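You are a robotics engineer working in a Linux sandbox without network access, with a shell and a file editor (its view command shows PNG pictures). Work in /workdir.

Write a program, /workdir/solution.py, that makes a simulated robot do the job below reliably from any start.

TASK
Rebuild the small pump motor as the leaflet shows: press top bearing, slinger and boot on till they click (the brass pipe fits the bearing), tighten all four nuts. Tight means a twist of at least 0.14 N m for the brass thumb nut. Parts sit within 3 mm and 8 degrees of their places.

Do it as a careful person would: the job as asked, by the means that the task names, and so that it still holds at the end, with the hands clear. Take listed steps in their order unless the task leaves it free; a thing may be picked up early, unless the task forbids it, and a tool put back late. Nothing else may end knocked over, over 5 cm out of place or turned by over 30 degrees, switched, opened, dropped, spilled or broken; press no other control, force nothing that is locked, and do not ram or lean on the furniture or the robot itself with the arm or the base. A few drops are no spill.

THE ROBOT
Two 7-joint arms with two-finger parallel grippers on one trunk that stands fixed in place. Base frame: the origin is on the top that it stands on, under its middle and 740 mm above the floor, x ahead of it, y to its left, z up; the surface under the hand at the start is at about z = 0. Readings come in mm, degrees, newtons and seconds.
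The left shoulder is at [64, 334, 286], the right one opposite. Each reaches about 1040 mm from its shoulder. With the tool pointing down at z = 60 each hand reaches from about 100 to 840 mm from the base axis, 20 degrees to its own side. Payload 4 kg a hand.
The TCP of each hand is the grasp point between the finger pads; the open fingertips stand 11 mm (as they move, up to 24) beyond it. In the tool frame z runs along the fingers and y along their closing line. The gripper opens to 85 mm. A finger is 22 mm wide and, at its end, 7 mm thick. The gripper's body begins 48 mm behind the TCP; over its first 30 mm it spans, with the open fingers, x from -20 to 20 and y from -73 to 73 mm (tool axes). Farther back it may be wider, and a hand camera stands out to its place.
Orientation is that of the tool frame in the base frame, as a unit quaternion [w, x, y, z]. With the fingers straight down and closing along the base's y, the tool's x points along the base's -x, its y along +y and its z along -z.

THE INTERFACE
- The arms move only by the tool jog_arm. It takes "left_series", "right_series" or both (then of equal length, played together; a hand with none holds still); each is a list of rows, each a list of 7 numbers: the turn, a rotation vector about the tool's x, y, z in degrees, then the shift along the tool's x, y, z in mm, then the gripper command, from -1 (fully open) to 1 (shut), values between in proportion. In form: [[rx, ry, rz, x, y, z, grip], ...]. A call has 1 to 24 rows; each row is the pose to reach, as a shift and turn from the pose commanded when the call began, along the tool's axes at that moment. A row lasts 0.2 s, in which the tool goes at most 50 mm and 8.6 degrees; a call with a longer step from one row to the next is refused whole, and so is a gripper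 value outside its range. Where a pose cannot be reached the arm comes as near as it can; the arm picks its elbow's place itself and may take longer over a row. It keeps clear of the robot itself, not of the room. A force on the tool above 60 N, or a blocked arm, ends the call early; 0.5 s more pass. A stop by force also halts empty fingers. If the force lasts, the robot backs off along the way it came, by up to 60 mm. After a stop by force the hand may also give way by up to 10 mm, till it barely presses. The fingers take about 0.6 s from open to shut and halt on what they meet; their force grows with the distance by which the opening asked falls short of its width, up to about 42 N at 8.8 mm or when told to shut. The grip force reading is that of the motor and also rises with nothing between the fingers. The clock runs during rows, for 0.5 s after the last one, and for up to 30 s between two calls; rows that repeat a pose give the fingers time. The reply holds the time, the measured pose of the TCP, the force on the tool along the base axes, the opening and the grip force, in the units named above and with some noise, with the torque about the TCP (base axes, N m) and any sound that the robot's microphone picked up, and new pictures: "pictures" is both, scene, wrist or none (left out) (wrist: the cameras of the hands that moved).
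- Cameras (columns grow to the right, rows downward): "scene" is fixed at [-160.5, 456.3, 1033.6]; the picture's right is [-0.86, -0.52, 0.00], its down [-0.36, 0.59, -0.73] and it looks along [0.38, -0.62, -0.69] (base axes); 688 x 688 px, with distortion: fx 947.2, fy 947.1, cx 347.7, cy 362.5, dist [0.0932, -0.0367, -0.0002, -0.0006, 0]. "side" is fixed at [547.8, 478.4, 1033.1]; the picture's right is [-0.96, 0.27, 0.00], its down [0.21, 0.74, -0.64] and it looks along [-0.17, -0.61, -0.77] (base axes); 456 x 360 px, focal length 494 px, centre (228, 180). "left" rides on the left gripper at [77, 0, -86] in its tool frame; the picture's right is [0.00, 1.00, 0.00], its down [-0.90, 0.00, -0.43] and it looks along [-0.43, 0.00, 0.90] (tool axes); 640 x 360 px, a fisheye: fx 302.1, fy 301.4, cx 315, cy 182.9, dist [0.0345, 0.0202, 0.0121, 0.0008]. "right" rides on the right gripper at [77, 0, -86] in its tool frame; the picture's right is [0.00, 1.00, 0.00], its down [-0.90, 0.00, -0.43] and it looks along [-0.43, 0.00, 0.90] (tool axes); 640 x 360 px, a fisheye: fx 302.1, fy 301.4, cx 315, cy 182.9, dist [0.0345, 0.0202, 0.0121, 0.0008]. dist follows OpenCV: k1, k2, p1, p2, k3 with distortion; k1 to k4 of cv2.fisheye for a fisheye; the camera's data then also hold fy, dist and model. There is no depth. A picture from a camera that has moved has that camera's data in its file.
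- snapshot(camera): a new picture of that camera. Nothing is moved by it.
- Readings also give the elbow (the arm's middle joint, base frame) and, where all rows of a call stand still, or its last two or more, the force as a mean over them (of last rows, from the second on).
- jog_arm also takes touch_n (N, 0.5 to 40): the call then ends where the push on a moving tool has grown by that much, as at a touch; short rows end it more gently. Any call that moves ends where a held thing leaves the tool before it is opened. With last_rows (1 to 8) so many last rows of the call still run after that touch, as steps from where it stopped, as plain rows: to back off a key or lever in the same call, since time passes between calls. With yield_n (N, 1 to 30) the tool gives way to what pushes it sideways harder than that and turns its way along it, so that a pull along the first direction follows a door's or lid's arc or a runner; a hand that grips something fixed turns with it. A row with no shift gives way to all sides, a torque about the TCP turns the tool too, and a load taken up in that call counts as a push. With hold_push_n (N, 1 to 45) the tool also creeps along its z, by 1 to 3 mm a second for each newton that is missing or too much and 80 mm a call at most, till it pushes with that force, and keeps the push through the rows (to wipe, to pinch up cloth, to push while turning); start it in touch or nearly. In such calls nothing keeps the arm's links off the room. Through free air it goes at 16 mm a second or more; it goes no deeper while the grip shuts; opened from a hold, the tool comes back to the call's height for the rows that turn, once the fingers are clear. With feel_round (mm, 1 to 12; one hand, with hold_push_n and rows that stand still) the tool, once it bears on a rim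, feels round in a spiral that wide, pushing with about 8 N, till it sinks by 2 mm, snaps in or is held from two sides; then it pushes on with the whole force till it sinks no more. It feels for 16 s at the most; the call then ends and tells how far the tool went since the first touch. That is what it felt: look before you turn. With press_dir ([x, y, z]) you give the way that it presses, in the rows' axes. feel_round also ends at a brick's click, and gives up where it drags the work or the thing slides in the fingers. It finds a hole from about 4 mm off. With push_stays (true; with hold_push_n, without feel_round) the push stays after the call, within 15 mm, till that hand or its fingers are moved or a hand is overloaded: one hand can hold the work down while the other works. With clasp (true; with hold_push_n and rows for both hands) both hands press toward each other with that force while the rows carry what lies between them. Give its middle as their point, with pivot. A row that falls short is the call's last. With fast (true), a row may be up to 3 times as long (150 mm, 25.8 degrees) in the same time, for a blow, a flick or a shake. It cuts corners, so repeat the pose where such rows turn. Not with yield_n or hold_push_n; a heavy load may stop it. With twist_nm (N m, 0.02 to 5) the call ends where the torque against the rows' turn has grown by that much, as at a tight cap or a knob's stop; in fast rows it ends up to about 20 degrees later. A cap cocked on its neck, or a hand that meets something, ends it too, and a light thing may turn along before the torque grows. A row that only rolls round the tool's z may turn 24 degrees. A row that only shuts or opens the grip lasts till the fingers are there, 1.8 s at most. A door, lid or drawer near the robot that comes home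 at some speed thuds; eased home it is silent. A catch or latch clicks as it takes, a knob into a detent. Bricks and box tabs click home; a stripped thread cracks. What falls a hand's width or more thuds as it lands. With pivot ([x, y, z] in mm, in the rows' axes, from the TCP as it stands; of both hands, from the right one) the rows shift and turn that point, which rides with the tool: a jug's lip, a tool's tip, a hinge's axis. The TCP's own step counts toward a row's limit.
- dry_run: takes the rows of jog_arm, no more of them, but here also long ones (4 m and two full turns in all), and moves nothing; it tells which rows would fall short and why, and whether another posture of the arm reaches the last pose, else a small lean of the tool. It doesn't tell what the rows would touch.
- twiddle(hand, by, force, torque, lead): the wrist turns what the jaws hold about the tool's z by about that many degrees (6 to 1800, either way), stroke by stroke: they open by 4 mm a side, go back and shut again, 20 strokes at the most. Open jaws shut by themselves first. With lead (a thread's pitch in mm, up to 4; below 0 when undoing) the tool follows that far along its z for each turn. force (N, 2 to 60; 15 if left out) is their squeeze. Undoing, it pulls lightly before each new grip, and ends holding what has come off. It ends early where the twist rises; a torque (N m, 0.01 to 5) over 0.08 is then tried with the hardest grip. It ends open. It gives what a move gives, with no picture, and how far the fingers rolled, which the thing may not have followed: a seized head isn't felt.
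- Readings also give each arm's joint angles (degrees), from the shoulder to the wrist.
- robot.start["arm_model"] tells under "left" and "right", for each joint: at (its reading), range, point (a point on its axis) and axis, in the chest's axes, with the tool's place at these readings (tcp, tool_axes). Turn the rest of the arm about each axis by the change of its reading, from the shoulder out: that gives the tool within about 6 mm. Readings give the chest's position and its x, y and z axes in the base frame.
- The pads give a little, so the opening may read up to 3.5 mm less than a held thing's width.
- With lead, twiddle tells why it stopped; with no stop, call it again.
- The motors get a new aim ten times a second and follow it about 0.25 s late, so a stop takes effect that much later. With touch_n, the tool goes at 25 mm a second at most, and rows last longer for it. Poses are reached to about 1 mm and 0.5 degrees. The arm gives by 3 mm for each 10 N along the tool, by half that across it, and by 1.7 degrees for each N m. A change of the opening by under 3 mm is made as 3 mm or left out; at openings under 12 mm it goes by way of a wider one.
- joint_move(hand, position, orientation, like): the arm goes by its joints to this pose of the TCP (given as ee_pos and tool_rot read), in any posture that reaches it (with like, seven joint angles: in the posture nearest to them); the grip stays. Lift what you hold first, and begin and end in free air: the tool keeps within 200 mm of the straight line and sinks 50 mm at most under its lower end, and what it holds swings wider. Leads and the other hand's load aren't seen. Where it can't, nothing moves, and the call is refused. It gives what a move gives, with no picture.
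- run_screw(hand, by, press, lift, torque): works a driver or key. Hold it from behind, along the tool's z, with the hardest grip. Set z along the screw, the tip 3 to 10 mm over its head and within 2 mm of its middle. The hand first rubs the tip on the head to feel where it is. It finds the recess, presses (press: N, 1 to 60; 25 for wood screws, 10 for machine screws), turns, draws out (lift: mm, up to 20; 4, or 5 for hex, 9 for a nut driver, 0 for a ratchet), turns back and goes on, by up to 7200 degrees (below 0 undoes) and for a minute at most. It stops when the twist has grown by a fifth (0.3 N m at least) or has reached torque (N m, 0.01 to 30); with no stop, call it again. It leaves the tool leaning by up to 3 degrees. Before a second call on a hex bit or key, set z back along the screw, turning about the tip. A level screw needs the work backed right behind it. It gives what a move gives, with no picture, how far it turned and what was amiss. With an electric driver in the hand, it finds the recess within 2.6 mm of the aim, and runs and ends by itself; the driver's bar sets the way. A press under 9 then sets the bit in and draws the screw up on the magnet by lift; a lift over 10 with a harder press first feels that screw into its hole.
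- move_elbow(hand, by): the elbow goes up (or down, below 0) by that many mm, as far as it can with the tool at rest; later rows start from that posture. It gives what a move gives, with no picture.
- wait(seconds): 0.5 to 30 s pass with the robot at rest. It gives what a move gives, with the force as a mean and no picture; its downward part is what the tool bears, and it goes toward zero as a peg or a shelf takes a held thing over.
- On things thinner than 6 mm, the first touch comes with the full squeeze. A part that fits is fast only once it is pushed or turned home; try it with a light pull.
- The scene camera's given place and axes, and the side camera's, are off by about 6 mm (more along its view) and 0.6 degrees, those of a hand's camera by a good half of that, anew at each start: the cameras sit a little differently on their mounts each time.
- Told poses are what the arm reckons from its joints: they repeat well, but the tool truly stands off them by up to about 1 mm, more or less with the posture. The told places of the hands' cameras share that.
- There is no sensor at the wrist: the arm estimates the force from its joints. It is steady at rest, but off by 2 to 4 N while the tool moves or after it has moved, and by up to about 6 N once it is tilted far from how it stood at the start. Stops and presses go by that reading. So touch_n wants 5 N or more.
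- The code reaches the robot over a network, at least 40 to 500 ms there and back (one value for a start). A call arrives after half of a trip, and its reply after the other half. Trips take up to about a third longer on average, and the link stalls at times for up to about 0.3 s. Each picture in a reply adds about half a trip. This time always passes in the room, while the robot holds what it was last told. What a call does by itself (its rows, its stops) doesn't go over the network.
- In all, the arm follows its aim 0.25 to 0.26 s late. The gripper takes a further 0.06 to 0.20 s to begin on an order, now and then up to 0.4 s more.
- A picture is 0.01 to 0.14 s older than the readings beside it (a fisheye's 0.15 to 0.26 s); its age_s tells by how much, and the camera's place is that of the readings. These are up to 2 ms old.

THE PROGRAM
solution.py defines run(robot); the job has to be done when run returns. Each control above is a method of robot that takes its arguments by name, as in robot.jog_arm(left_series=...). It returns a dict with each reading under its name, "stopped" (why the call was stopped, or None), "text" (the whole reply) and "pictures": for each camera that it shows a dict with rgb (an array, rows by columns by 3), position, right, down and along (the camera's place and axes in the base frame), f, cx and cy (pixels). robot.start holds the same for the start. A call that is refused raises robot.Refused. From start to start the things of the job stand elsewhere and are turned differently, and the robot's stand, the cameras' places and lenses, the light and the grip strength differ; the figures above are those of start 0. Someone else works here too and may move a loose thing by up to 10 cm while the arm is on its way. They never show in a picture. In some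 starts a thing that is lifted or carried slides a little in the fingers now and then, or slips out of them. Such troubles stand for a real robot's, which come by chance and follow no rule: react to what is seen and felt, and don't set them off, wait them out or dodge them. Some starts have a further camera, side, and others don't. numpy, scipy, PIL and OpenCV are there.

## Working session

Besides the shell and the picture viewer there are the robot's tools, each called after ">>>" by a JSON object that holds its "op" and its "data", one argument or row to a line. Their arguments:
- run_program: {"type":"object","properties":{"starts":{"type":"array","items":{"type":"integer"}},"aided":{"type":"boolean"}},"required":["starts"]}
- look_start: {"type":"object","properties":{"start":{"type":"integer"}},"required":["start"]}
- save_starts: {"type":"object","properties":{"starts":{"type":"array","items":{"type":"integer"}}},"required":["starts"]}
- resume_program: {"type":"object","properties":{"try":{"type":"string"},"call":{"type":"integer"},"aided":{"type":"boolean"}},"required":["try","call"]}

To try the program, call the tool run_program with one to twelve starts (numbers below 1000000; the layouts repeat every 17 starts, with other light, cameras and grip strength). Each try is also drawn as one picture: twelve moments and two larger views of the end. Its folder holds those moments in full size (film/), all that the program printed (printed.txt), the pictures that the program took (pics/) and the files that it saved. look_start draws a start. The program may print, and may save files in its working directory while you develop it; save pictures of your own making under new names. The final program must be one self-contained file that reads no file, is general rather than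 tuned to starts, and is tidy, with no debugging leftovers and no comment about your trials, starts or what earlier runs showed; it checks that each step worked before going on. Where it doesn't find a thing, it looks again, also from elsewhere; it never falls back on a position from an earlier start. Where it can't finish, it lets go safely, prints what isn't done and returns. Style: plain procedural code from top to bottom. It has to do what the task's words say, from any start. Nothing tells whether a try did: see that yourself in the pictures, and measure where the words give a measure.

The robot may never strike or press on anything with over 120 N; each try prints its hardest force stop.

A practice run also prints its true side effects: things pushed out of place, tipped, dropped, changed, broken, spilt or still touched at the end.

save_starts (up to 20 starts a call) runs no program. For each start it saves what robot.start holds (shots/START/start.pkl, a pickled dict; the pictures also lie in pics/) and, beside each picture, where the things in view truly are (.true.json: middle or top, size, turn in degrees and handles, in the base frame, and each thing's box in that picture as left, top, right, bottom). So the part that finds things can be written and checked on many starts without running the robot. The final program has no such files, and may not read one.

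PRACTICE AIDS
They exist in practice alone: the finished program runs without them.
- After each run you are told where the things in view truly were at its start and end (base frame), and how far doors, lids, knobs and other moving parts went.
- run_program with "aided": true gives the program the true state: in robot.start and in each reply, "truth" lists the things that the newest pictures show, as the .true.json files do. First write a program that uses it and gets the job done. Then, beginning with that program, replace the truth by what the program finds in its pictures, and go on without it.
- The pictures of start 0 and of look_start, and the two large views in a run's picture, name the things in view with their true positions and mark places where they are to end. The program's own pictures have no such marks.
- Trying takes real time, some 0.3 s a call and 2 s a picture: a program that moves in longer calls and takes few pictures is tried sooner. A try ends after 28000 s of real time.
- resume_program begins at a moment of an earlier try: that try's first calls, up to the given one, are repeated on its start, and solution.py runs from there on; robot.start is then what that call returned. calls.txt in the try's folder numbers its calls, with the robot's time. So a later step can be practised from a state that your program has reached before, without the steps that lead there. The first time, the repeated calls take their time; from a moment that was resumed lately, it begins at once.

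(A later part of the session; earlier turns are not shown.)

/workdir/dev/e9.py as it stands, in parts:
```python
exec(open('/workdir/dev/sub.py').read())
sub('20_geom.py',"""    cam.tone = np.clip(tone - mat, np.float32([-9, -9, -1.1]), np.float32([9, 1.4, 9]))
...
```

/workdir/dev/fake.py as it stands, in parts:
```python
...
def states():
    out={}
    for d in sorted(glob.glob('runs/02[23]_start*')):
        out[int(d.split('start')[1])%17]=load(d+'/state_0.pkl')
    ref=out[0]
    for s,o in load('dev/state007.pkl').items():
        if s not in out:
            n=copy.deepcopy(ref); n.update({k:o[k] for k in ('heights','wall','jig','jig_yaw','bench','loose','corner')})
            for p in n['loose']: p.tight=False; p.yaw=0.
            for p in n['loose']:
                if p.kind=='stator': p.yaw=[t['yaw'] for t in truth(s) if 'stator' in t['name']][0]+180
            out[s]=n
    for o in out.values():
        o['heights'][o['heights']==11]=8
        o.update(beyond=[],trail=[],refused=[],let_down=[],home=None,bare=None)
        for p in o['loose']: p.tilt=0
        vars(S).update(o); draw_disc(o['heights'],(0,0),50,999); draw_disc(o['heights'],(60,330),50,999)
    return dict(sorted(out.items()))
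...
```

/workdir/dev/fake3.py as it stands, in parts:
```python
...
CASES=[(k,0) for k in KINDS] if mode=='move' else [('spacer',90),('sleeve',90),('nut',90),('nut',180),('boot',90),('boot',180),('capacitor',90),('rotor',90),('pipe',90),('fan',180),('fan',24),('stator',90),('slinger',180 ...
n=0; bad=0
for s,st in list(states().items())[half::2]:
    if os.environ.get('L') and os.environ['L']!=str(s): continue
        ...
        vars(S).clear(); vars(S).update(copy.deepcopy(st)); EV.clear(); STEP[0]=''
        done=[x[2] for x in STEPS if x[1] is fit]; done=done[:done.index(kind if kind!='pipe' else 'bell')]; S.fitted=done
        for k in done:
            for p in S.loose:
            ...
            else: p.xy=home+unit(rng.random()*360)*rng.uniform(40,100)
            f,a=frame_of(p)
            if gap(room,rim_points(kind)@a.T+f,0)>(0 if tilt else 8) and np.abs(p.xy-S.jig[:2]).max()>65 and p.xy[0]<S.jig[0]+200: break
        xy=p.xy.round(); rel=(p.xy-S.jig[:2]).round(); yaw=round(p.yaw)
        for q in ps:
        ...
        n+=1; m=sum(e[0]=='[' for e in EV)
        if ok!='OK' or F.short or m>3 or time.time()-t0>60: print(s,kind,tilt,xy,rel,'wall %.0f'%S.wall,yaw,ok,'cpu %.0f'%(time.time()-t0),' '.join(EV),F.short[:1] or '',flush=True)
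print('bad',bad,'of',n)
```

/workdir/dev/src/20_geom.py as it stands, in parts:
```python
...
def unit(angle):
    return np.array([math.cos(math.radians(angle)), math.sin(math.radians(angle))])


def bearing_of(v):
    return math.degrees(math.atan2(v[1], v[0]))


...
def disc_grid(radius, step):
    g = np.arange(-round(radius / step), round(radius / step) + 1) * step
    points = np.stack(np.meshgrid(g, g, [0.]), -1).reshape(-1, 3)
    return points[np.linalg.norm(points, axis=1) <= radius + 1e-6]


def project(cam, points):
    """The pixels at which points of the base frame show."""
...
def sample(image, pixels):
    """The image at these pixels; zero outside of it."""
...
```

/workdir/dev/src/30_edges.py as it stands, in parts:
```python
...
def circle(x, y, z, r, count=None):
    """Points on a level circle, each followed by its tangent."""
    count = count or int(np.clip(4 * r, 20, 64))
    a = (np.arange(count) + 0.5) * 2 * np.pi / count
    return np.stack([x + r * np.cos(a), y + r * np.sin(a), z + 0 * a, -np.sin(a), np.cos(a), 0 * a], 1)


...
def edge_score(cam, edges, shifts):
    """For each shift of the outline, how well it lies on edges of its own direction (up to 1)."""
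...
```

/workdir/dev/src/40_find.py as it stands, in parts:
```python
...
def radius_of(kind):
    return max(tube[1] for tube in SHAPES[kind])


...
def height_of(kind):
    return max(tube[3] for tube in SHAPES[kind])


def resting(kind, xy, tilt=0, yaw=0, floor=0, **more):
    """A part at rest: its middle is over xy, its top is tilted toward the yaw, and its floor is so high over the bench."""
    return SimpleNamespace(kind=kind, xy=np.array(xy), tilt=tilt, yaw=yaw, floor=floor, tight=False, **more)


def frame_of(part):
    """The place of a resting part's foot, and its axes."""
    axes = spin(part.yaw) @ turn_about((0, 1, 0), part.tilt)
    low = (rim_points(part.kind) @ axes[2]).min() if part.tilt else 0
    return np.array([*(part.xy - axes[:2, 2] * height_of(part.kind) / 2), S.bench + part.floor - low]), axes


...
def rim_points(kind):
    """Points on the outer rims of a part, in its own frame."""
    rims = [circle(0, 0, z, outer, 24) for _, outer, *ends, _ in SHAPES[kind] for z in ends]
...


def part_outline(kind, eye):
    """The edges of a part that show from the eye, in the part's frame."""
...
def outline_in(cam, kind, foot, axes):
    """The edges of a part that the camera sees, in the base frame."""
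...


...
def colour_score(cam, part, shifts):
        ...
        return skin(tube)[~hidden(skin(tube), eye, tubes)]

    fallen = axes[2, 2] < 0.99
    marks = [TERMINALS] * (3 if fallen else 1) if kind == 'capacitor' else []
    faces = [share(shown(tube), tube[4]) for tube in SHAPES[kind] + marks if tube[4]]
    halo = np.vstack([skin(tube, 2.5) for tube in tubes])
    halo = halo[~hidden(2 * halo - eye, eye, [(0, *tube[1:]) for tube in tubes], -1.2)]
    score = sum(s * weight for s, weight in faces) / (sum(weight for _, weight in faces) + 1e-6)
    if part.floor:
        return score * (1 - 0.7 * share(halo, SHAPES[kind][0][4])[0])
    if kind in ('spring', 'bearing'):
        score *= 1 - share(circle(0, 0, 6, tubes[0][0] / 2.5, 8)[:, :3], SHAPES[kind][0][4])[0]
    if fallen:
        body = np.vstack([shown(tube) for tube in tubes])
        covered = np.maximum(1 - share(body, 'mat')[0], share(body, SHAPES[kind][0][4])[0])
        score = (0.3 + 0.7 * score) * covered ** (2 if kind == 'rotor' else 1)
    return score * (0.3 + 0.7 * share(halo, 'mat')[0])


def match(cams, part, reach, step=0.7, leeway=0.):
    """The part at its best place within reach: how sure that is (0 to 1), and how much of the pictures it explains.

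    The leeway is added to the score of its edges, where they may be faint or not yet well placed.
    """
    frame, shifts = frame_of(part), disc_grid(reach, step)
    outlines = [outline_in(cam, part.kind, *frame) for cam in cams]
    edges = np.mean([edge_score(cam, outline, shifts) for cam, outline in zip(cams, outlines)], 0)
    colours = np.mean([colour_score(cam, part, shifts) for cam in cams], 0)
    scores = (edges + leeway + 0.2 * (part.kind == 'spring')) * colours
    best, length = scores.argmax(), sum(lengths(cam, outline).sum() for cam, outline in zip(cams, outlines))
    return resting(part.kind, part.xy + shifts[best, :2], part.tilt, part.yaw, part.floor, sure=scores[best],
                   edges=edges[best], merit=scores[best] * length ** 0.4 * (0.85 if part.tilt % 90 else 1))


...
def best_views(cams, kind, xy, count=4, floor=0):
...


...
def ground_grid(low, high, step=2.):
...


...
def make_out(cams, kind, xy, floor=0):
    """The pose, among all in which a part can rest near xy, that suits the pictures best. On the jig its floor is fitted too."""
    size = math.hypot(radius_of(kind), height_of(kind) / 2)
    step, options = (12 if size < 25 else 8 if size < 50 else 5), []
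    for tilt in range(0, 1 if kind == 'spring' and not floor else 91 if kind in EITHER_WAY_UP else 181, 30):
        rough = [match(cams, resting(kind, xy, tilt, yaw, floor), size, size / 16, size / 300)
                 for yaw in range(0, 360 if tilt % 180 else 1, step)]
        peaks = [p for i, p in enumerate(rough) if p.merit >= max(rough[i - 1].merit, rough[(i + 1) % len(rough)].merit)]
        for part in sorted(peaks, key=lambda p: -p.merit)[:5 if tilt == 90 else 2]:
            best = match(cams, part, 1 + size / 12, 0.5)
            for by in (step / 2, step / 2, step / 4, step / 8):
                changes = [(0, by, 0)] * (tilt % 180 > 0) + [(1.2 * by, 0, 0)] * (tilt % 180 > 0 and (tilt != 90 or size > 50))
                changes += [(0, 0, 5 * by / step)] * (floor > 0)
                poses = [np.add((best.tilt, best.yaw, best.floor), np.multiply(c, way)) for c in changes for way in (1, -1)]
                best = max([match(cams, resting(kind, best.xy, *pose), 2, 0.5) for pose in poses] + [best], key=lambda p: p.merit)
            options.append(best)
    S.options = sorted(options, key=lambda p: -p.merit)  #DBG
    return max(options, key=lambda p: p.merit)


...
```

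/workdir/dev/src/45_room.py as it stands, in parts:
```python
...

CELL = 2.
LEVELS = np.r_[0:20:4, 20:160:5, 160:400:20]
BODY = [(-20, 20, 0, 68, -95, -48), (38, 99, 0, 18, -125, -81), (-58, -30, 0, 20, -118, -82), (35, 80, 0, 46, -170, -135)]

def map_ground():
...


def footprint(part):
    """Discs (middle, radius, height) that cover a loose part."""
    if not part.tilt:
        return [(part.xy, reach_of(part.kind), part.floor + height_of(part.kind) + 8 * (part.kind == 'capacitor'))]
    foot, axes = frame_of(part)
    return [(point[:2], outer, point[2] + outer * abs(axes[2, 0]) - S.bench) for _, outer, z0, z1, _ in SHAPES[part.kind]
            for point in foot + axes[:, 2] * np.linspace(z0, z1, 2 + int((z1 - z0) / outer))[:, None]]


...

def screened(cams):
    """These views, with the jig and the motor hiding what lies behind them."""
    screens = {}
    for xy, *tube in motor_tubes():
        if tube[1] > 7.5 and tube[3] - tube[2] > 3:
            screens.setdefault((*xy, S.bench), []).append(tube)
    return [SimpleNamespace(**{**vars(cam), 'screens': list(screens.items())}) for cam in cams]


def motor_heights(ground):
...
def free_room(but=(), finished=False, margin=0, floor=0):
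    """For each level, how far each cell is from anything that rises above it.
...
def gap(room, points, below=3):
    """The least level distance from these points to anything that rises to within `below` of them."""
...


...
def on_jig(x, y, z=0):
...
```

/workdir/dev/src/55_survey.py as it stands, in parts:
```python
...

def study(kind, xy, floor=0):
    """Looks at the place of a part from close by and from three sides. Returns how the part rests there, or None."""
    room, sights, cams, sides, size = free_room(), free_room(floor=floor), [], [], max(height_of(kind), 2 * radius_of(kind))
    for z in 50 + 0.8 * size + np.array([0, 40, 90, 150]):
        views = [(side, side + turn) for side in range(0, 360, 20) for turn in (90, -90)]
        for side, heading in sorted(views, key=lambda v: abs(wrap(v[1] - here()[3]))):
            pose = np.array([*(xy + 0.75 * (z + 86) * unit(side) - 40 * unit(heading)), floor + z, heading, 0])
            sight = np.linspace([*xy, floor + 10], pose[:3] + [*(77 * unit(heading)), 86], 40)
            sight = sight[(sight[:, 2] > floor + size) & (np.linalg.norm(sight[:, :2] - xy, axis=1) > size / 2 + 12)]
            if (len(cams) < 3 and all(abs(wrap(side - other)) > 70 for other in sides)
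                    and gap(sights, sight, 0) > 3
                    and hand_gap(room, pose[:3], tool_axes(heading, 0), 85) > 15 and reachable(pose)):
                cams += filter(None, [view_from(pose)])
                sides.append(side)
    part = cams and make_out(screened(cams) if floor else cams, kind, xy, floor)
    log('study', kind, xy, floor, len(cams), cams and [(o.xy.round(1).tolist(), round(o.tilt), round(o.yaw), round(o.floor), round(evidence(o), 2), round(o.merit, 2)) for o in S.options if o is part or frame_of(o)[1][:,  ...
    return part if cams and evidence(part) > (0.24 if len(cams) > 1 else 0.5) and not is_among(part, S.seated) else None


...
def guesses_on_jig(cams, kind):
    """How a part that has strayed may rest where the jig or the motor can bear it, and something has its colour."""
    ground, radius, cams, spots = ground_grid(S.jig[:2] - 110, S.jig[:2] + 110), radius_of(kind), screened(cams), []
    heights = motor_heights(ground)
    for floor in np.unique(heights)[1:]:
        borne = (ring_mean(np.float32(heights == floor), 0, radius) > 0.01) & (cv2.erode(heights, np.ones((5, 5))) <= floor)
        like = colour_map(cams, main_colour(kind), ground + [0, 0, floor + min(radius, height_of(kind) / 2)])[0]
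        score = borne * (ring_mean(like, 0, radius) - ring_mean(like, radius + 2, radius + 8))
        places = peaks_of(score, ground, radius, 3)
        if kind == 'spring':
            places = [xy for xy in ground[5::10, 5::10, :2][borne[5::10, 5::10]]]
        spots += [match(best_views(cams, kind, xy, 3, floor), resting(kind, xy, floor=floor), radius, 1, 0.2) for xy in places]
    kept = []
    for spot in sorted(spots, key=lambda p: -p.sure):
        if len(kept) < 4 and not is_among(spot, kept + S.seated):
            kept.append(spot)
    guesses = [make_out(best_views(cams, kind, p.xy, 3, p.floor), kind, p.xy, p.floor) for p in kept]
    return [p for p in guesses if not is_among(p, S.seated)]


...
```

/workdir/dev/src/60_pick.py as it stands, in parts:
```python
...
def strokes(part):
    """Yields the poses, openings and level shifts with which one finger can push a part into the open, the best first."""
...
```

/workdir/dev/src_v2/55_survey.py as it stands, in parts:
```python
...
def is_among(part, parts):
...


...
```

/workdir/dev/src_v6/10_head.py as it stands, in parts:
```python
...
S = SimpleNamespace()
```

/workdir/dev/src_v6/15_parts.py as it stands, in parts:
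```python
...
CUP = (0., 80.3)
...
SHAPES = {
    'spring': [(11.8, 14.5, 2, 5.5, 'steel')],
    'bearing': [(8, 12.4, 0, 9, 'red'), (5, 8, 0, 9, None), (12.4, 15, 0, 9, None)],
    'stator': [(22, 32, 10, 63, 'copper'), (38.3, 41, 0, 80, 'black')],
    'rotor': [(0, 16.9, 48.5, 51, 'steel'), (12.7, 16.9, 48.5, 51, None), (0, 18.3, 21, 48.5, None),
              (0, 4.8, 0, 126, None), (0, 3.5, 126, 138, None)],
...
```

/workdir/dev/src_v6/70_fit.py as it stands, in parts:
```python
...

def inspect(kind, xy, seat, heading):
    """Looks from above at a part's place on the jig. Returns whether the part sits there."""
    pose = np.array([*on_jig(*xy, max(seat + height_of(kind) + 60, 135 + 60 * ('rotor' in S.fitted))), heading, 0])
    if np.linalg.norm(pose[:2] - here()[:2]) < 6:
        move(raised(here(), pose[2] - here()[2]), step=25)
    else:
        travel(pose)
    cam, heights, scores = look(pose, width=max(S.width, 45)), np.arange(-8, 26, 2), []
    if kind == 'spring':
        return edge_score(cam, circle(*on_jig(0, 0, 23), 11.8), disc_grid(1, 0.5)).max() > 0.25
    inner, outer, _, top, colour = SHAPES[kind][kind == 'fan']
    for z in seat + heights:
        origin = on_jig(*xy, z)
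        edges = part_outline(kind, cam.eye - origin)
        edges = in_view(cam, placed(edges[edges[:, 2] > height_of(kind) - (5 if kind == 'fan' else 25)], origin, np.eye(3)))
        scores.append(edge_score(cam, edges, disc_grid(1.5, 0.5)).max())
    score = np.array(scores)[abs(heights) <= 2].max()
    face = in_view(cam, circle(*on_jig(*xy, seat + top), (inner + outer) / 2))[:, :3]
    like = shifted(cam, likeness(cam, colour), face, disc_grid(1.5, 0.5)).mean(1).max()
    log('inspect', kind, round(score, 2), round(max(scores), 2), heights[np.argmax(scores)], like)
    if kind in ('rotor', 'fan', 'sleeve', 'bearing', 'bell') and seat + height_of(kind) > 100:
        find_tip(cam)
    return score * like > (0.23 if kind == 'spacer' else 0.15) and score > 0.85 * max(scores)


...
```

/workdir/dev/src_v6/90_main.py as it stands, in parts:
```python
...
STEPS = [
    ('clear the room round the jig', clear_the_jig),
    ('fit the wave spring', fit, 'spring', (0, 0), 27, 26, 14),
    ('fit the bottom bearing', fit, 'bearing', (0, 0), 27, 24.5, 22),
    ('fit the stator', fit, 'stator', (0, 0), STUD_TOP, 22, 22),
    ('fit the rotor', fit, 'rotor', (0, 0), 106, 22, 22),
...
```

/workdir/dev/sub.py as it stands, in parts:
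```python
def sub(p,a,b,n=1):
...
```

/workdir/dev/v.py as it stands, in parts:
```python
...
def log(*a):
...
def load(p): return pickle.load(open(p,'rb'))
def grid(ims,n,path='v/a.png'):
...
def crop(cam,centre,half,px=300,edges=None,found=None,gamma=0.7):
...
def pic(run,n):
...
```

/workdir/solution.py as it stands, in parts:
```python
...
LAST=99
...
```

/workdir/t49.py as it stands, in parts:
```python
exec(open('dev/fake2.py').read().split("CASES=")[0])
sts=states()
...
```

```bash
cd /workdir; cat > e.py <<'E'
exec(open('dev/sub.py').read())
sub('70_fit.py','''def inspect(kind''','''def spring_shows(cam):
    """Whether a light ring runs round the pocket, between its dark wall and its floor."""
    away = bearing_of(S.jig[:2] - cam.eye[:2])
    points = [[[*(S.jig[:2] + r * unit(away + a)), S.bench + 21] for a in range(-120, 121, 5)] for r in np.arange(9, 16.1, 0.5)]
    light = sample(cam.tone, project(cam, points))[..., 0]
    ridges = [light[i] - np.maximum(light[i - 4:i].min(0), light[i + 1:i + 5].min(0)) for i in range(4, 11)]
    log('spring shows', np.median(np.max(ridges, 0)))
    return np.median(np.max(ridges, 0)) > 0.09


def inspect(kind''')
sub('70_fit.py',"return edge_score(cam, circle(*on_jig(0, 0, 23), 11.8), disc_grid(1, 0.5)).max() > 0.25","return spring_shows(cam)")
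E
python3 e.py; cat >> dev/v.py <<'E'
def upgrade(st):
    for p in st['loose']+st.get('let_down',[]): p.__dict__.setdefault('floor',0)
    if st.get('pipe'): st['pipe'].held.part.__dict__.setdefault('floor',0)
    vars(S).update(st)
    if 'seated' not in st:
        fits=[x[2:] for x in STEPS if x[1] is fit][:len([k for k in S.fitted if k!='pipe'])]
        S.seated=[resting(f[0],on_jig(*(f[1] or (0,0)))[:2],floor=f[4]) for f in fits]
def overlay(cams,part,px=260,half=None):
    f,a=frame_of(part); mid=f+a[:,2]*height_of(part.kind)/2
    return [crop(c,mid,half or max(radius_of(part.kind),height_of(part.kind)/2)*1.3+12,px,outline_in(c,part.kind,f,a)) for c in cams]
E
grep -n "picture" runs/031_start213/log.txt | sed -n 14,45p | tr '\n' ' ' | cut -c1-1500; cat > t53.py <<'E'
exec(open('dev/v.py').read())
cams=[pic('031_start213',n) for n in range(15,27)]
print([c.eye.round() for c in cams])
upgrade(load('runs/031_start213/state_1.pkl')); t0=time.time()
g=guesses_on_jig(cams,'spring'); print(time.time()-t0); ims=[]
for p in sorted(g,key=evidence)[::-1]:
    print(p); ims+=overlay(best_views(screened(cams),'spring',p.xy,3,p.floor),p)
grid(ims,6)
E
python3 t53.py
```

```text
65:[38 98/153]     picture 14 1 69:[40 102/159]     picture 15 1 73:[42 106/165]     picture 16 1 77:[44 110/171]     picture 17 1 81:[46 115/178]     picture 18 1 85:[48 119/184]     picture 19 1 89:[50 122/189]     picture 20 1 95:[52 136/213]     picture 21 1 99:[54 141/219]     picture 22 1 103:[56 144/226]     picture 23 1 107:[58 148/231]     picture 24 1 111:[60 153/238]     picture 25 1 115:[62 156/244]     picture 26 1 122:[65 173/273]     picture 27 1 125:[67 176/277]     picture 28 1 132:[71 184/288]     picture 29 1 136:[73 188/293]     picture 30 1 140:[75 192/300]     picture 31 1 144:[77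 195/306]     picture 32 1 148:[79 200/312]     picture 33 1 152:[81 204/319]     picture 34 1 156:[83 208/324]     picture 35 1 162:[85 221/346]     picture 36 1 166:[87 226/352]     picture 37 1 170:[89 229/358]     picture 38 1 174:[91 233/365]     picture 39 1 178:[93 237/371]     picture 40 1 182:[95 241/376]     picture 41 1 189:[98 260/408]     picture 42 1 196:[101 267/417]     picture 43 2 202:[104 273/426]     picture 44 2 211:[109 281/440]     picture 45 2 
[array([514., -83., 379.]), array([ 513., -263.,  379.]), array([ 323., -263.,  380.]), array([324., -83., 379.]), array([324.,  97., 380.]), array([233., 157., 379.]), array([297., 191., 340.]), array([467., -69., 339.]), array([317., -68., 339.]), array([177., -28., 339.]), array([ 317., -238.,  339.]), array([ 467., -258.,  339.])]Traceback (most recent call last):
  File "/workdir/t53.py", line 5, in <module>
    g=guesses_on_jig(cams,'spring'); print(time.time()-t0); ims=[]
  File "/workdir/dev/src/55_survey.py", line 126, in guesses_on_jig
    guesses = [make_out(best_views(cams, kind, p.xy, 3, p.floor), kind, p.xy, p.floor) for p in kept]
               ~~~~~~~~^^^^^^^^^^^^^^^^^^^^^^^^^^^^^^^^^^^^^^^^^^^^^^^^^^^^^^^^^^^^^^^
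  File "/workdir/dev/src/40_find.py", line 225, in make_out
    changes += [(0, 0, 5 * by / step)] * (floor > 0)
               ~~~~~~~~~~~~~~~~~~~~~~~~^~~~~~~~~~~~~
TypeError: can't multiply sequence by non-int of type 'numpy.bool'
```

View /workdir/v/a.png

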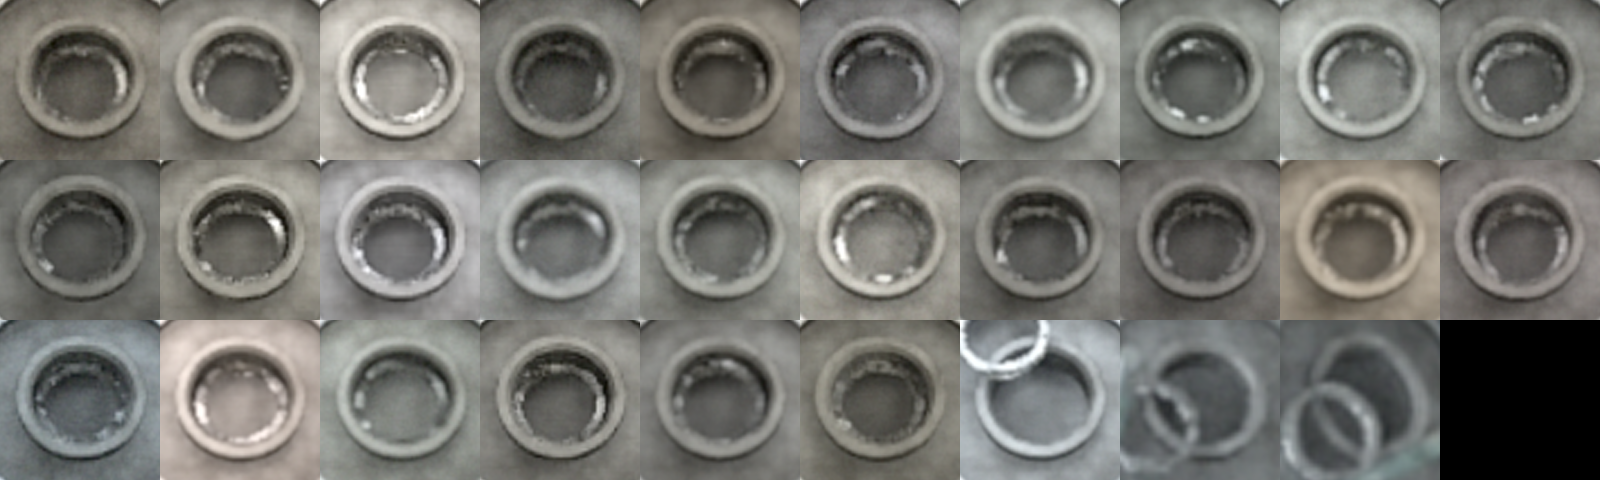

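```bash
cd /workdir; cat > e.py <<'E'
exec(open('dev/sub.py').read())
sub('40_find.py','''                changes = [(0, by, 0)] * (tilt % 180 > 0) + [(1.2 * by, 0, 0)] * (tilt % 180 > 0 and (tilt != 90 or size > 50))
                changes += [(0, 0, 5 * by / step)] * (floor > 0)
                poses = [np.add((best.tilt, best.yaw, best.floor), np.multiply(c, way)) for c in changes for way in (1, -1)]
''','''                changes = np.diag([1.2 * by, by, 5 * by / step])[free]
                poses = [best.tilt, best.yaw, best.floor] + np.vstack([changes, -changes])
''')
sub('40_find.py','''        for part in sorted(peaks, key=lambda p: -p.merit)[:5''','''        free = [tilt % 180 > 0 and (tilt != 90 or size > 50), tilt % 180 > 0, floor > 0]
        for part in sorted(peaks, key=lambda p: -p.merit)[:5''')
E
python3 e.py; sed -i 's/range(15,27)/range(14,27)/' t53.py; python3 t53.py && grep -n "\] \* (\|\] \* [a-zA-Z]" dev/src/*.py | cut -c1-190
```

```text
[array([514.,  97., 379.]), array([514., -83., 379.]), array([ 513., -263.,  379.]), array([ 323., -263.,  380.]), array([324., -83., 379.]), array([324.,  97., 380.]), array([233., 157., 379.]), array([297., 191., 340.]), array([467., -69., 339.]), array([317., -68., 339.]), array([177., -28., 339.]), array([ 317., -238.,  339.]), array([ 467., -258.,  339.])]
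10.588828563690186
namespace(kind='spring', xy=array([384.141,  34.299]), tilt=np.float64(33.6), yaw=np.float64(102.0), floor=np.float64(8.0), tight=False, sure=np.float64(0.609568893415023), edges=np.float64(0.5491169537442971), merit=np.float64(3.8900478089568566))
namespace(kind='spring', xy=array([353.581,  92.066]), tilt=np.float64(90.0), yaw=np.float64(135.0), floor=np.float64(3.0), tight=False, sure=np.float64(0.4486582492713869), edges=np.float64(0.5819679061659563), merit=np.float64(3.1509499936822087))
namespace(kind='spring', xy=array([378.417, 148.911]), tilt=np.float64(0.0), yaw=np.float64(0.0), floor=np.float64(26.375), tight=False, sure=np.float64(0.4495492507288447), edges=np.float64(0.5477883311310358), merit=np.float64(3.7307921811480758))
namespace(kind='spring', xy=array([379.339, 148.445]), tilt=np.float64(0.0), yaw=np.float64(0.0), floor=np.float64(27.0), tight=False, sure=np.float64(0.449592156351373), edges=np.float64(0.5282199782151787), merit=np.float64(4.131384374219376))
dev/src/12_dbg.py:41:        mid = tcp + R @ (h.foot + h.axes[:, 2] * t['size'][2] / 2)
dev/src/20_geom.py:52:    return cam.centre + cam.focal * v[..., :2] * (t / r)[..., None]
dev/src/30_edges.py:35:    nearest = -(points[:, :2] * d[:, :2]).sum(1) / ((d[:, :2] ** 2).sum(1) + 1e-9)
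dev/src/30_edges.py:38:        r = [np.hypot(*(points[:, :2] + t[:, None] * d[:, :2]).T) for t in (t0, t1, np.clip(nearest, t0, t1))]
dev/src/30_edges.py:80:    across = t[..., 0] * n[:, 0] ** 2 + 2 * t[..., 1] * n[:, 0] * n[:, 1] + t[..., 2] * n[:, 1] ** 2
dev/src/30_edges.py:89:    profile = sum(sample(cam.image, (pixels + k * tangents)[:, None] + s[:, None] * normals[:, None])
dev/src/30_edges.py:92:    peaks = g[:, 1:-1] * (g[:, 1:-1] >= np.maximum(g[:, :-2], g[:, 2:]))
dev/src/30_edges.py:96:    return pixels + offset[:, None] * normals, np.clip((peaks[rows, i] - 4) / 16, 0, 1)
dev/src/30_edges.py:123:            normal = slope.T @ (w[:, None] * slope) + np.diag(spread ** -2)
dev/src/35_jig.py:13:        if eye[1] * side < 62:
dev/src/40_find.py:25:    return np.array([*(part.xy - axes[:2, 2] * height_of(part.kind) / 2), S.bench + part.floor - low]), axes
dev/src/40_find.py:32:    return np.vstack(rims + [circle(0, 0, 4, reach_of(kind), 24)] * (kind == 'bell'))[:, :3]
dev/src/40_find.py:94:    marks = [TERMINALS] * (3 if fallen else 1) if kind == 'capacitor' else []
dev/src/40_find.py:122:                   edges=edges[best], merit=scores[best] * length ** 0.4 * (0.85 if part.tilt % 90 else 1))
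dev/src/45_room.py:19:            for point in foot + axes[:, 2] * np.linspace(z0, z1, 2 + int((z1 - z0) / outer))[:, None]]
dev/src/50_arm.py:50:    return pose - np.r_[tool_axes(*pose[3:])[:, 2] * by, 0, 0]
dev/src/50_arm.py:121:    rows = [[*(np.r_[turn, shift] * min(1, (i + 1) / count)).tolist(), float(np.clip(1 - S.width / 42.5, -1, 1))]
dev/src/60_pick.py:31:        point = foot + axes[:, 2] * np.clip((z0 + z1) / 2, *((z1 - 20, z1) if part.tilt < 135 else (z0, z0 + 20)))
dev/src/60_pick.py:121:    middle = held.foot + held.axes[:, 2] * hang
dev/src/60_pick.py:333:        return [upright] + [upright - math.copysign(18, upright)] * (squat and abs(upright) > 30)
dev/src/60_pick.py:342:    middle = axes @ (S.held.foot + S.held.axes[:, 2] * height_of(S.held.kind) / 2)
```

View /workdir/v/a.png

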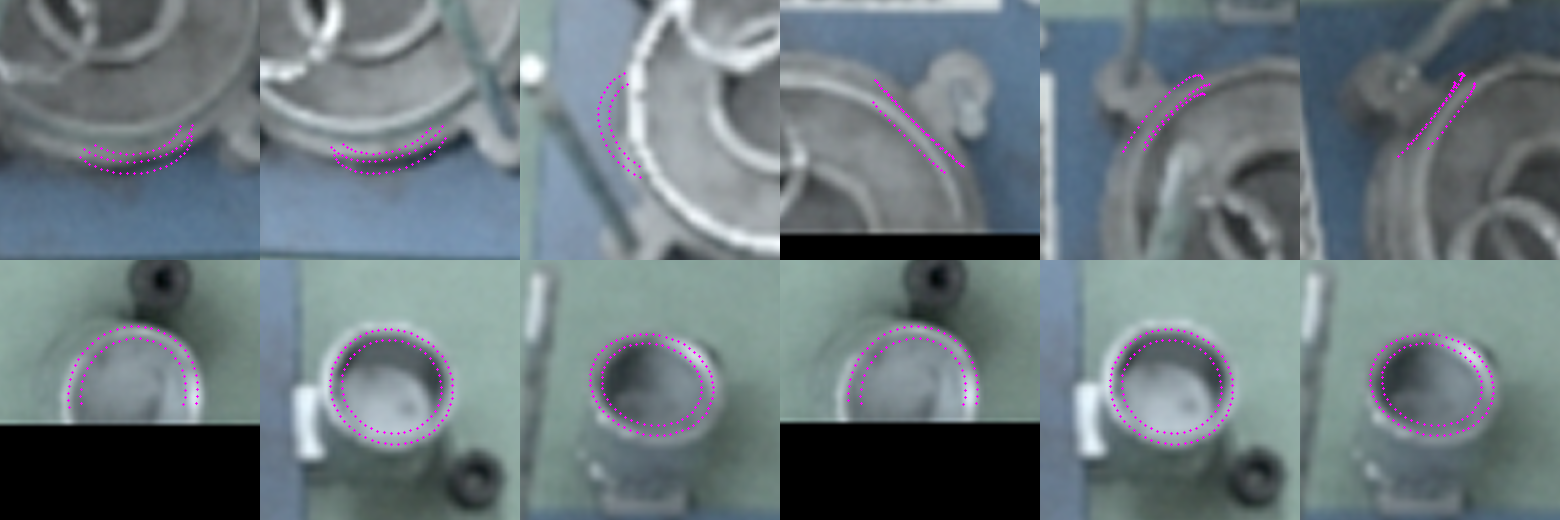

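```bash
cd /workdir; cat > e.py <<'E'
exec(open('dev/sub.py').read())
sub('40_find.py','''def match(cams''','''def bearable(part, shifts):
    """For each shift, how well a part is borne by the jig and the motor: it is neither sunk into them nor afloat."""
    foot, axes = frame_of(part)
    points = np.vstack([rim_points(part.kind), *map(skin, SHAPES[part.kind])]) @ axes.T + foot
    cells = (points[:, 1::-1] + shifts[:, None, 1::-1] - S.jig[1::-1] + JIG_REACH) / CELL
    sunk, near = ((sample(heights, cells) + S.bench - points[:, 2]).max(1) for heights in S.relief)
    return np.exp(-(np.maximum(sunk - 2, 0) / 3) ** 2 - (np.maximum(-near - 4, 0) / 4) ** 2)


def match(cams''')
sub('40_find.py','''    best, length = scores''','''    if part.floor:
        whole = sum(len(part_outline(part.kind, (cam.eye - frame[0]) @ frame[1])) for cam in cams)
        scores *= bearable(part, shifts) * (sum(map(len, outlines)) / whole) ** 0.5
    best, length = scores''')
sub('45_room.py','''def screened(cams):
    """These views, with the jig and the motor hiding what lies behind them."""
    screens = {}
''','''def screened(cams):
    """These views, with the jig and the motor hiding what lies behind them. Their relief is noted, shrunk and grown a little."""
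    heights, screens = motor_heights(jig_ground()), {}
    S.relief = cv2.erode(heights, np.ones((3, 3))), cv2.dilate(heights, np.ones((3, 3)))
''')
sub('45_room.py','''def footprint(''','''def jig_ground():
    return ground_grid(S.jig[:2] - JIG_REACH, S.jig[:2] + JIG_REACH, CELL)


def footprint(''')
sub('45_room.py','CELL = 2.\n','CELL = 2.\nJIG_REACH = 110\n')
sub('55_survey.py','ground_grid(S.jig[:2] - 110, S.jig[:2] + 110)','jig_ground()')
sub('40_find.py',"1 if kind == 'spring' and not floor else 91","(31 if floor else 1) if kind == 'spring' else 91")
E
python3 e.py; python3 t53.py
```

```text
[array([514.,  97., 379.]), array([514., -83., 379.]), array([ 513., -263.,  379.]), array([ 323., -263.,  380.]), array([324., -83., 379.]), array([324.,  97., 380.]), array([233., 157., 379.]), array([297., 191., 340.]), array([467., -69., 339.]), array([317., -68., 339.]), array([177., -28., 339.]), array([ 317., -238.,  339.]), array([ 467., -258.,  339.])]
5.755535840988159
namespace(kind='spring', xy=array([379.339, 147.945]), tilt=np.float64(0.0), yaw=np.float64(0.0), floor=np.float64(28.25), tight=False, sure=np.float64(0.41288542102750403), edges=np.float64(0.5246220371661076), merit=np.float64(3.7876068374208316))
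namespace(kind='spring', xy=array([378.417, 148.911]), tilt=np.float64(0.0), yaw=np.float64(0.0), floor=np.float64(28.25), tight=False, sure=np.float64(0.3562151643747196), edges=np.float64(0.5263688594725305), merit=np.float64(2.9500478775756953))
namespace(kind='spring', xy=array([360.917,  54.911]), tilt=np.float64(0.0), yaw=np.float64(0.0), floor=np.float64(27.625), tight=False, sure=np.float64(0.2383809577784424), edges=np.float64(0.4901848142185408), merit=np.float64(2.3157714542692456))
namespace(kind='spring', xy=array([381.417,  66.488]), tilt=np.float64(0.0), yaw=np.float64(0.0), floor=np.float64(18.5), tight=False, sure=np.float64(0.19136547270155646), edges=np.float64(0.29824881556734284), merit=np.float64(1.6798677826466664))
```

View /workdir/v/a.png

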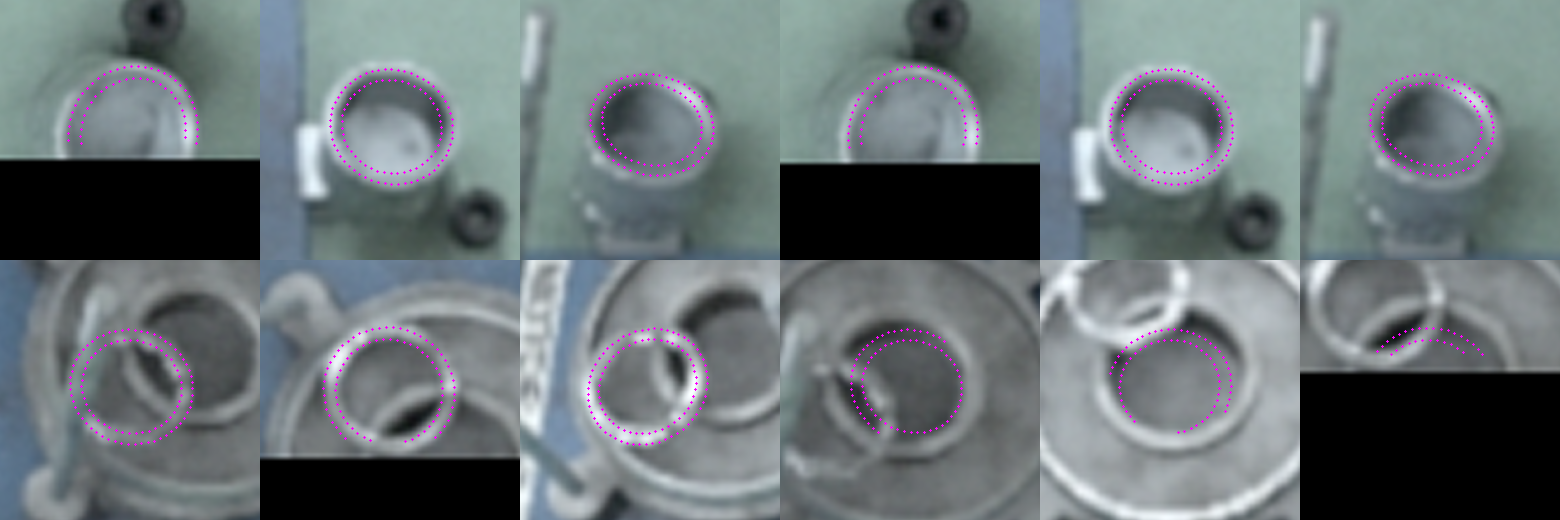

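```bash
cd /workdir; cat > e.py <<'E'
exec(open('dev/sub.py').read())
sub('55_survey.py','''    kept = []
    for spot in sorted(spots, key=lambda p: -p.sure):
        if len(kept) < 4 and not is_among(spot, kept + S.seated):
            kept.append(spot)
    guesses = [make_out(best_views(cams, kind, p.xy, 3, p.floor), kind, p.xy, p.floor) for p in kept]
    return [p for p in guesses if not is_among(p, S.seated)]
''','''    kept = []
    for spot in sorted(spots, key=lambda p: -p.sure):
        if len(kept) < 4 and not is_among(spot, kept) and not is_built_in(spot):
            kept.append(spot)
    guesses = [make_out(best_views(cams, kind, p.xy, 3, p.floor), kind, p.xy, p.floor) for p in kept]
    return [p for p in guesses if not is_built_in(p)]
''')
sub('55_survey.py','and not is_among(part, S.seated) else None','and not is_built_in(part) else None')
sub('55_survey.py','''def study(''','''def is_built_in(part):
    """Whether a match is merely a part that has been fitted, or the rim of the capacitor's cup."""
    return is_among(part, S.seated) or part.kind == 'spring' and np.linalg.norm(part.xy - on_jig(*CUP)[:2]) < 12


def study(''')
E
python3 e.py
python3 - <<'E'
s=open('/workdir/dev/fake.py').read()
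s=s.replace("for p in o['loose']: p.tilt=0","for p in o['loose']: p.tilt=0; p.floor=0\n        o['seated']=[]")
open('/workdir/dev/fake.py','w').write(s)
s=open('/workdir/dev/fake3.py').read()
s=s.replace("n=0; bad=0","""n=0; bad=0; rakes=0
_rake=rake
def rake(part):
    global rakes
    rakes+=1; LAST[0]=(part.tilt,part.yaw); EV.append('RAKE'); _rake(part)
if mode in('near','jig'): CASES=[c for c in CASES if c[0] not in('stator','rotor','fan')]+[('spacer',0),('nut',0),('bearing',0),('spring',0)]
if mode=='jig': CASES=[c for c in CASES if c[0] not in('pipe','capacitor')]*2""")
s=s.replace("S.fitted=done\n","S.fitted=done; st_={k:v for k,v in vars(S).items() if k!='seated'}; upgrade(st_)\n")
s=s.replace("            f,a=frame_of(p)\n","""            if mode=='near':
                p.xy=S.jig[:2]+rng.uniform(-105,105,2)
            if mode=='jig':
                if not i: screened([])
                p.xy=S.jig[:2]+rng.uniform(-60,60,2)*(0.6 if ci<len(CASES)/2 else 1); p.floor=0; f,a=frame_of(p); P=np.vstack([rim_points(kind),*map(skin,SHAPES[kind])])@a.T+f
                H=motor_heights(jig_ground()); p.floor=float((sample(H,(P[:,1::-1]-S.jig[1::-1]+JIG_REACH)/CELL)-P[:,2]).max())
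                under=sample(cv2.dilate(H,np.ones((5,5))),(p.xy[None,::-1]-S.jig[1::-1]+JIG_REACH)/CELL)[0]
                if abs(under-p.floor)<3 and p.floor<126 and p.floor>5: break
                continue
            f,a=frame_of(p)
""")
s=s.replace("print(s,kind,tilt,xy,rel,","print(s,kind,tilt,'floor %.0f'%p0,xy,rel,").replace("xy=p.xy.round();","p0=p.floor; xy=p.xy.round();").replace("print('bad',bad,'of',n)","print('bad',bad,'of',n,'rakes',rakes)")
s=s.replace("list(states().items())[half::2]","list(states().items())[half::int(os.environ.get('N',2))]")
open('/workdir/dev/fake3.py','w').write(s)
E
export OMP_NUM_THREADS=1; (N=4 timeout 560 python3 dev/fake3.py near 0 0 > o0.txt 2>&1 & N=6 timeout 560 python3 dev/fake3.py jig 1 0 > o1.txt 2>&1; wait); cat o0.txt o1.txt | cut -c1-190
```

```text
Traceback (most recent call last):
  File "/workdir/dev/fake3.py", line 45, in <module>
    else: fetch(kind)
          ~~~~~^^^^^^
  File "/workdir/dev/src/60_pick.py", line 426, in fetch
    part = standing(kind)
  File "/workdir/dev/src/60_pick.py", line 416, in standing
    take(part)
    ~~~~^^^^^^
  File "/workdir/dev/src/60_pick.py", line 258, in take
    make_room(part)
    ~~~~~~~~~^^^^^^
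  File "/workdir/dev/src/60_pick.py", line 253, in make_room
    rake(part)
    ~~~~^^^^^^
  File "/workdir/dev/fake3.py", line 10, in rake
    rakes+=1; LAST[0]=(part.tilt,part.yaw); EV.append('RAKE'); _rake(part)
                                                               ~~~~~^^^^^^
  File "/workdir/dev/src/60_pick.py", line 221, in rake
    for pose, width, shift in itertools.islice(strokes(part), 0, 40, 5):
                              ~~~~~~~~~~~~~~~~^^^^^^^^^^^^^^^^^^^^^^^^^
  File "/workdir/dev/src/60_pick.py", line 200, in strokes
    before, after = free_room(floor=floor), free_room([part], floor=floor)
                    ~~~~~~~~~^^^^^^^^^^^^^
  File "/workdir/dev/src/45_room.py", line 103, in free_room
    heights = np.maximum(heights, motor_heights(map_ground()))
ValueError: operands could not be broadcast together with shapes (450,450) (450,510) 
Traceback (most recent call last):
  File "/workdir/dev/fake3.py", line 45, in <module>
    else: fetch(kind)
          ~~~~~^^^^^^
  File "/workdir/dev/src/60_pick.py", line 426, in fetch
    part = standing(kind)
  File "/workdir/dev/src/60_pick.py", line 416, in standing
    take(part)
    ~~~~^^^^^^
  File "/workdir/dev/src/60_pick.py", line 258, in take
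    make_room(part)
    ~~~~~~~~~^^^^^^
  File "/workdir/dev/src/60_pick.py", line 245, in make_room
    if can_take(part, room_round(part)):
                      ~~~~~~~~~~^^^^^^
  File "/workdir/dev/src/60_pick.py", line 182, in room_round
    return free_room([part, *others], floor=part.floor)
  File "/workdir/dev/src/45_room.py", line 103, in free_room
    heights = np.maximum(heights, motor_heights(map_ground()))
ValueError: operands could not be broadcast together with shapes (450,450) (450,510) 
```

```bash
cd /workdir; python3 - <<'E'
s=open('/workdir/dev/fake.py').read()
s=s.replace("        vars(S).update(o); draw_disc","""        vars(S).update(o); g=map_ground()
        if o['heights'].shape!=g.shape[:2]:
            c=np.float32((g[...,1::-1]-o['corner'][::-1])/2); o['heights']=cv2.remap(o['heights'],c,None,cv2.INTER_NEAREST,borderMode=cv2.BORDER_REPLICATE); o['corner']=g[0,0,:2]
        vars(S).update(o); draw_disc""")
open('/workdir/dev/fake.py','w').write(s)
E
export OMP_NUM_THREADS=1; (N=4 timeout 400 python3 dev/fake3.py near 0 0 > o0.txt 2>&1 & N=6 timeout 400 python3 dev/fake3.py jig 1 0 > o1.txt 2>&1; wait); cat o0.txt o1.txt | cut -c1-190
```

```text
8 nut 180 floor 0 [ 235. -297.] [-95. -16.] wall -772 52 FAIL the hand has no room to take the nut cpu 5 RAKE 
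12 capacitor 90 floor 0 [ 323. -149.] [-57.  82.] wall -723 39 FAIL the hand has no room to take the capacitor cpu 2 RAKE 
12 slinger 70 floor 0 [ 295. -180.] [-85.  51.] wall -723 119 FAIL the hand has no room to take the slinger cpu 3 RAKE 
16 nut 90 floor 0 [ 313. -325.] [-67. -93.] wall -720 117 FAIL the hand has no room to take the nut cpu 4 RAKE 
16 slinger 70 floor 0 [ 291. -328.] [-88. -96.] wall -720 182 FAIL the hand has no room to take the slinger cpu 6 RAKE 
bad 5 of 75 rakes 11
1 boot 90 floor 110 [ 386. -198.] [ 5. 35.] wall -723 85 FAIL the hand has no room to take the boot cpu 4  
1 boot 180 floor 112 [ 345. -224.] [-36.   8.] wall -723 207 FAIL the hand has no room to take the boot cpu 4  
1 slinger 180 floor 110 [ 382. -268.] [  2. -35.] wall -723 46 FAIL the hand has no room to take the slinger cpu 10  
1 spacer 90 floor 8 [ 387. -178.] [ 7. 55.] wall -723 279 FAIL the hand has no room to take the spacer cpu 6 RAKE 
1 boot 90 floor 110 [ 377. -197.] [-3. 36.] wall -723 301 FAIL the hand has no room to take the boot cpu 4  
1 boot 180 floor 110 [ 388. -270.] [  8. -37.] wall -723 5 FAIL the hand has no room to take the boot cpu 4  
1 slinger 180 floor 110 [ 369. -268.] [-12. -35.] wall -723 10 FAIL the hand has no room to take the slinger cpu 10  
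1 nut 0 floor 8 [ 409. -173.] [29. 59.] wall -723 0 FAIL the hand has no room to take the nut cpu 5 RAKE 
1 spring 0 floor 7 [ 324. -258.] [-57. -25.] wall -723 0 FAIL the hand has no room to take the spring cpu 4 RAKE 
7 spacer 90 floor 110 [ 406. -233.] [27.  1.] wall -727 1 FAIL the hand has no room to take the spacer cpu 14  
7 nut 180 floor 110 [ 413. -246.] [ 34. -12.] wall -727 69 FAIL the hand has no room to take the nut cpu 11  
7 boot 90 floor 110 [ 381. -269.] [  2. -36.] wall -727 283 FAIL the hand has no room to take the boot cpu 4  
7 slinger 180 floor 110 [ 382. -198.] [ 4. 35.] wall -727 59 FAIL the hand has no room to take the slinger cpu 9  
7 slinger 70 floor 110 [ 347. -238.] [-31.  -4.] wall -727 8 FAIL the hand has no room to take the slinger cpu 9  
7 sleeve 90 floor 8 [ 405. -177.] [27. 56.] wall -727 158 FAIL the hand has no room to take the sleeve cpu 5 RAKE 
7 nut 180 floor 8 [ 352. -177.] [-26.  57.] wall -727 4 FAIL the hand has no room to take the nut cpu 5 RAKE 
7 slinger 70 floor 8 [ 319. -248.] [-59. -15.] wall -727 10 FAIL the hand has no room to take the slinger cpu 5 RAKE 
```

```bash
cd /workdir; cat > t54.py <<'E'
exec(open('dev/fake2.py').read().split("CASES=")[0])
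sts=states(); ims=[]
for s,kind,tilt,rel,yaw,floor in ((8,'nut',180,(-95,-16),52,0),(12,'slinger',70,(-85,51),119,0),(16,'nut',90,(-67,-93),117,0),(16,'slinger',70,(-88,-96),182,0),(1,'spacer',90,(7,55),279,8),(1,'spring',0,(-57,-25),0,8),(7,'sleeve',90,(27,56),158,8),(7,'slinger',70,(-59,-15),10,8)):
    vars(S).clear(); vars(S).update(copy.deepcopy(sts[s]))
    done=[x[2] for x in STEPS if x[1] is fit]; done=done[:done.index(kind if kind!='pipe' else 'bell')]; S.fitted=done; upgrade({k:v for k,v in vars(S).items() if k!='seated'})
    for k in done:
        for p in S.loose:
            if p.kind==k: S.loose=[q for q in S.loose if q is not p]; break
    p=[q for q in S.loose if q.kind==kind][0]; p.tilt=tilt; p.yaw=yaw; p.xy=S.jig[:2]+rel; p.floor=floor
    _r=reachable; C=Counter()
    def reachable(*a,**k): r=_r(*a,**k); C[r]+=1; return r
    n=len(list(strokes(p))); reachable=_r
    foot,axes=frame_of(p); rims=rim_points(kind)@axes.T+foot; after=free_room([p],floor=floor)
    print(s,kind,rel,n,C,'paths',[(h,round(min(gap(after,rims+np.r_[unit(h),0]*by,0) for by in (15,30,45,60,75)))) for h in range(0,360,30)])
    room=free_room(floor=floor); h=(room<0).sum(0); c=((p.xy-S.corner)/2).astype(int); im=np.uint8(255-np.clip(h*7+40*(h>0),0,255))[c[0]-70:c[0]+70,c[1]-70:c[1]+70][::-1,::-1]
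    ims.append(cv2.resize(np.dstack([im]*3),None,fx=2.5,fy=2.5,interpolation=0))
grid(ims,4)
E
python3 t54.py
```

```text
8 nut (-95, -16) 0 Counter({False: 22}) paths [(0, -1), (30, -1), (60, -1), (90, 19), (120, 27), (150, 33), (180, 35), (210, 33), (240, 27), (270, 19), (300, -1), (330, -1)]
12 slinger (-85, 51) 0 Counter() paths [(0, -1), (30, -1), (60, 3), (90, -1), (120, -1), (150, -1), (180, -1), (210, -1), (240, 6), (270, 9), (300, -1), (330, -1)]
16 nut (-67, -93) 0 Counter({False: 38}) paths [(0, -1), (30, -1), (60, -1), (90, -1), (120, 8), (150, 15), (180, -1), (210, 11), (240, 3), (270, -1), (300, -1), (330, -1)]
16 slinger (-88, -96) 0 Counter({False: 412}) paths [(0, -1), (30, -1), (60, -1), (90, 19), (120, 28), (150, 31), (180, 32), (210, 29), (240, 23), (270, 15), (300, 3), (330, -1)]
1 spacer (7, 55) 0 Counter() paths [(0, 5), (30, 2), (60, -1), (90, -1), (120, -1), (150, -1), (180, 1), (210, -1), (240, -1), (270, -1), (300, -1), (330, -1)]
1 spring (-57, -25) 0 Counter({False: 7}) paths [(0, -1), (30, -1), (60, -1), (90, -1), (120, 1), (150, -1), (180, -1), (210, -1), (240, 5), (270, -1), (300, -1), (330, -1)]
7 sleeve (27, 56) 0 Counter() paths [(0, 6), (30, 12), (60, 12), (90, 1), (120, -1), (150, -1), (180, -1), (210, -1), (240, -1), (270, -1), (300, -1), (330, 1)]
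7 slinger (-59, -15) 0 Counter({False: 1}) paths [(0, -1), (30, -1), (60, -1), (90, 3), (120, 17), (150, 23), (180, 21), (210, 17), (240, 11), (270, 3), (300, -1), (330, -1)]
```

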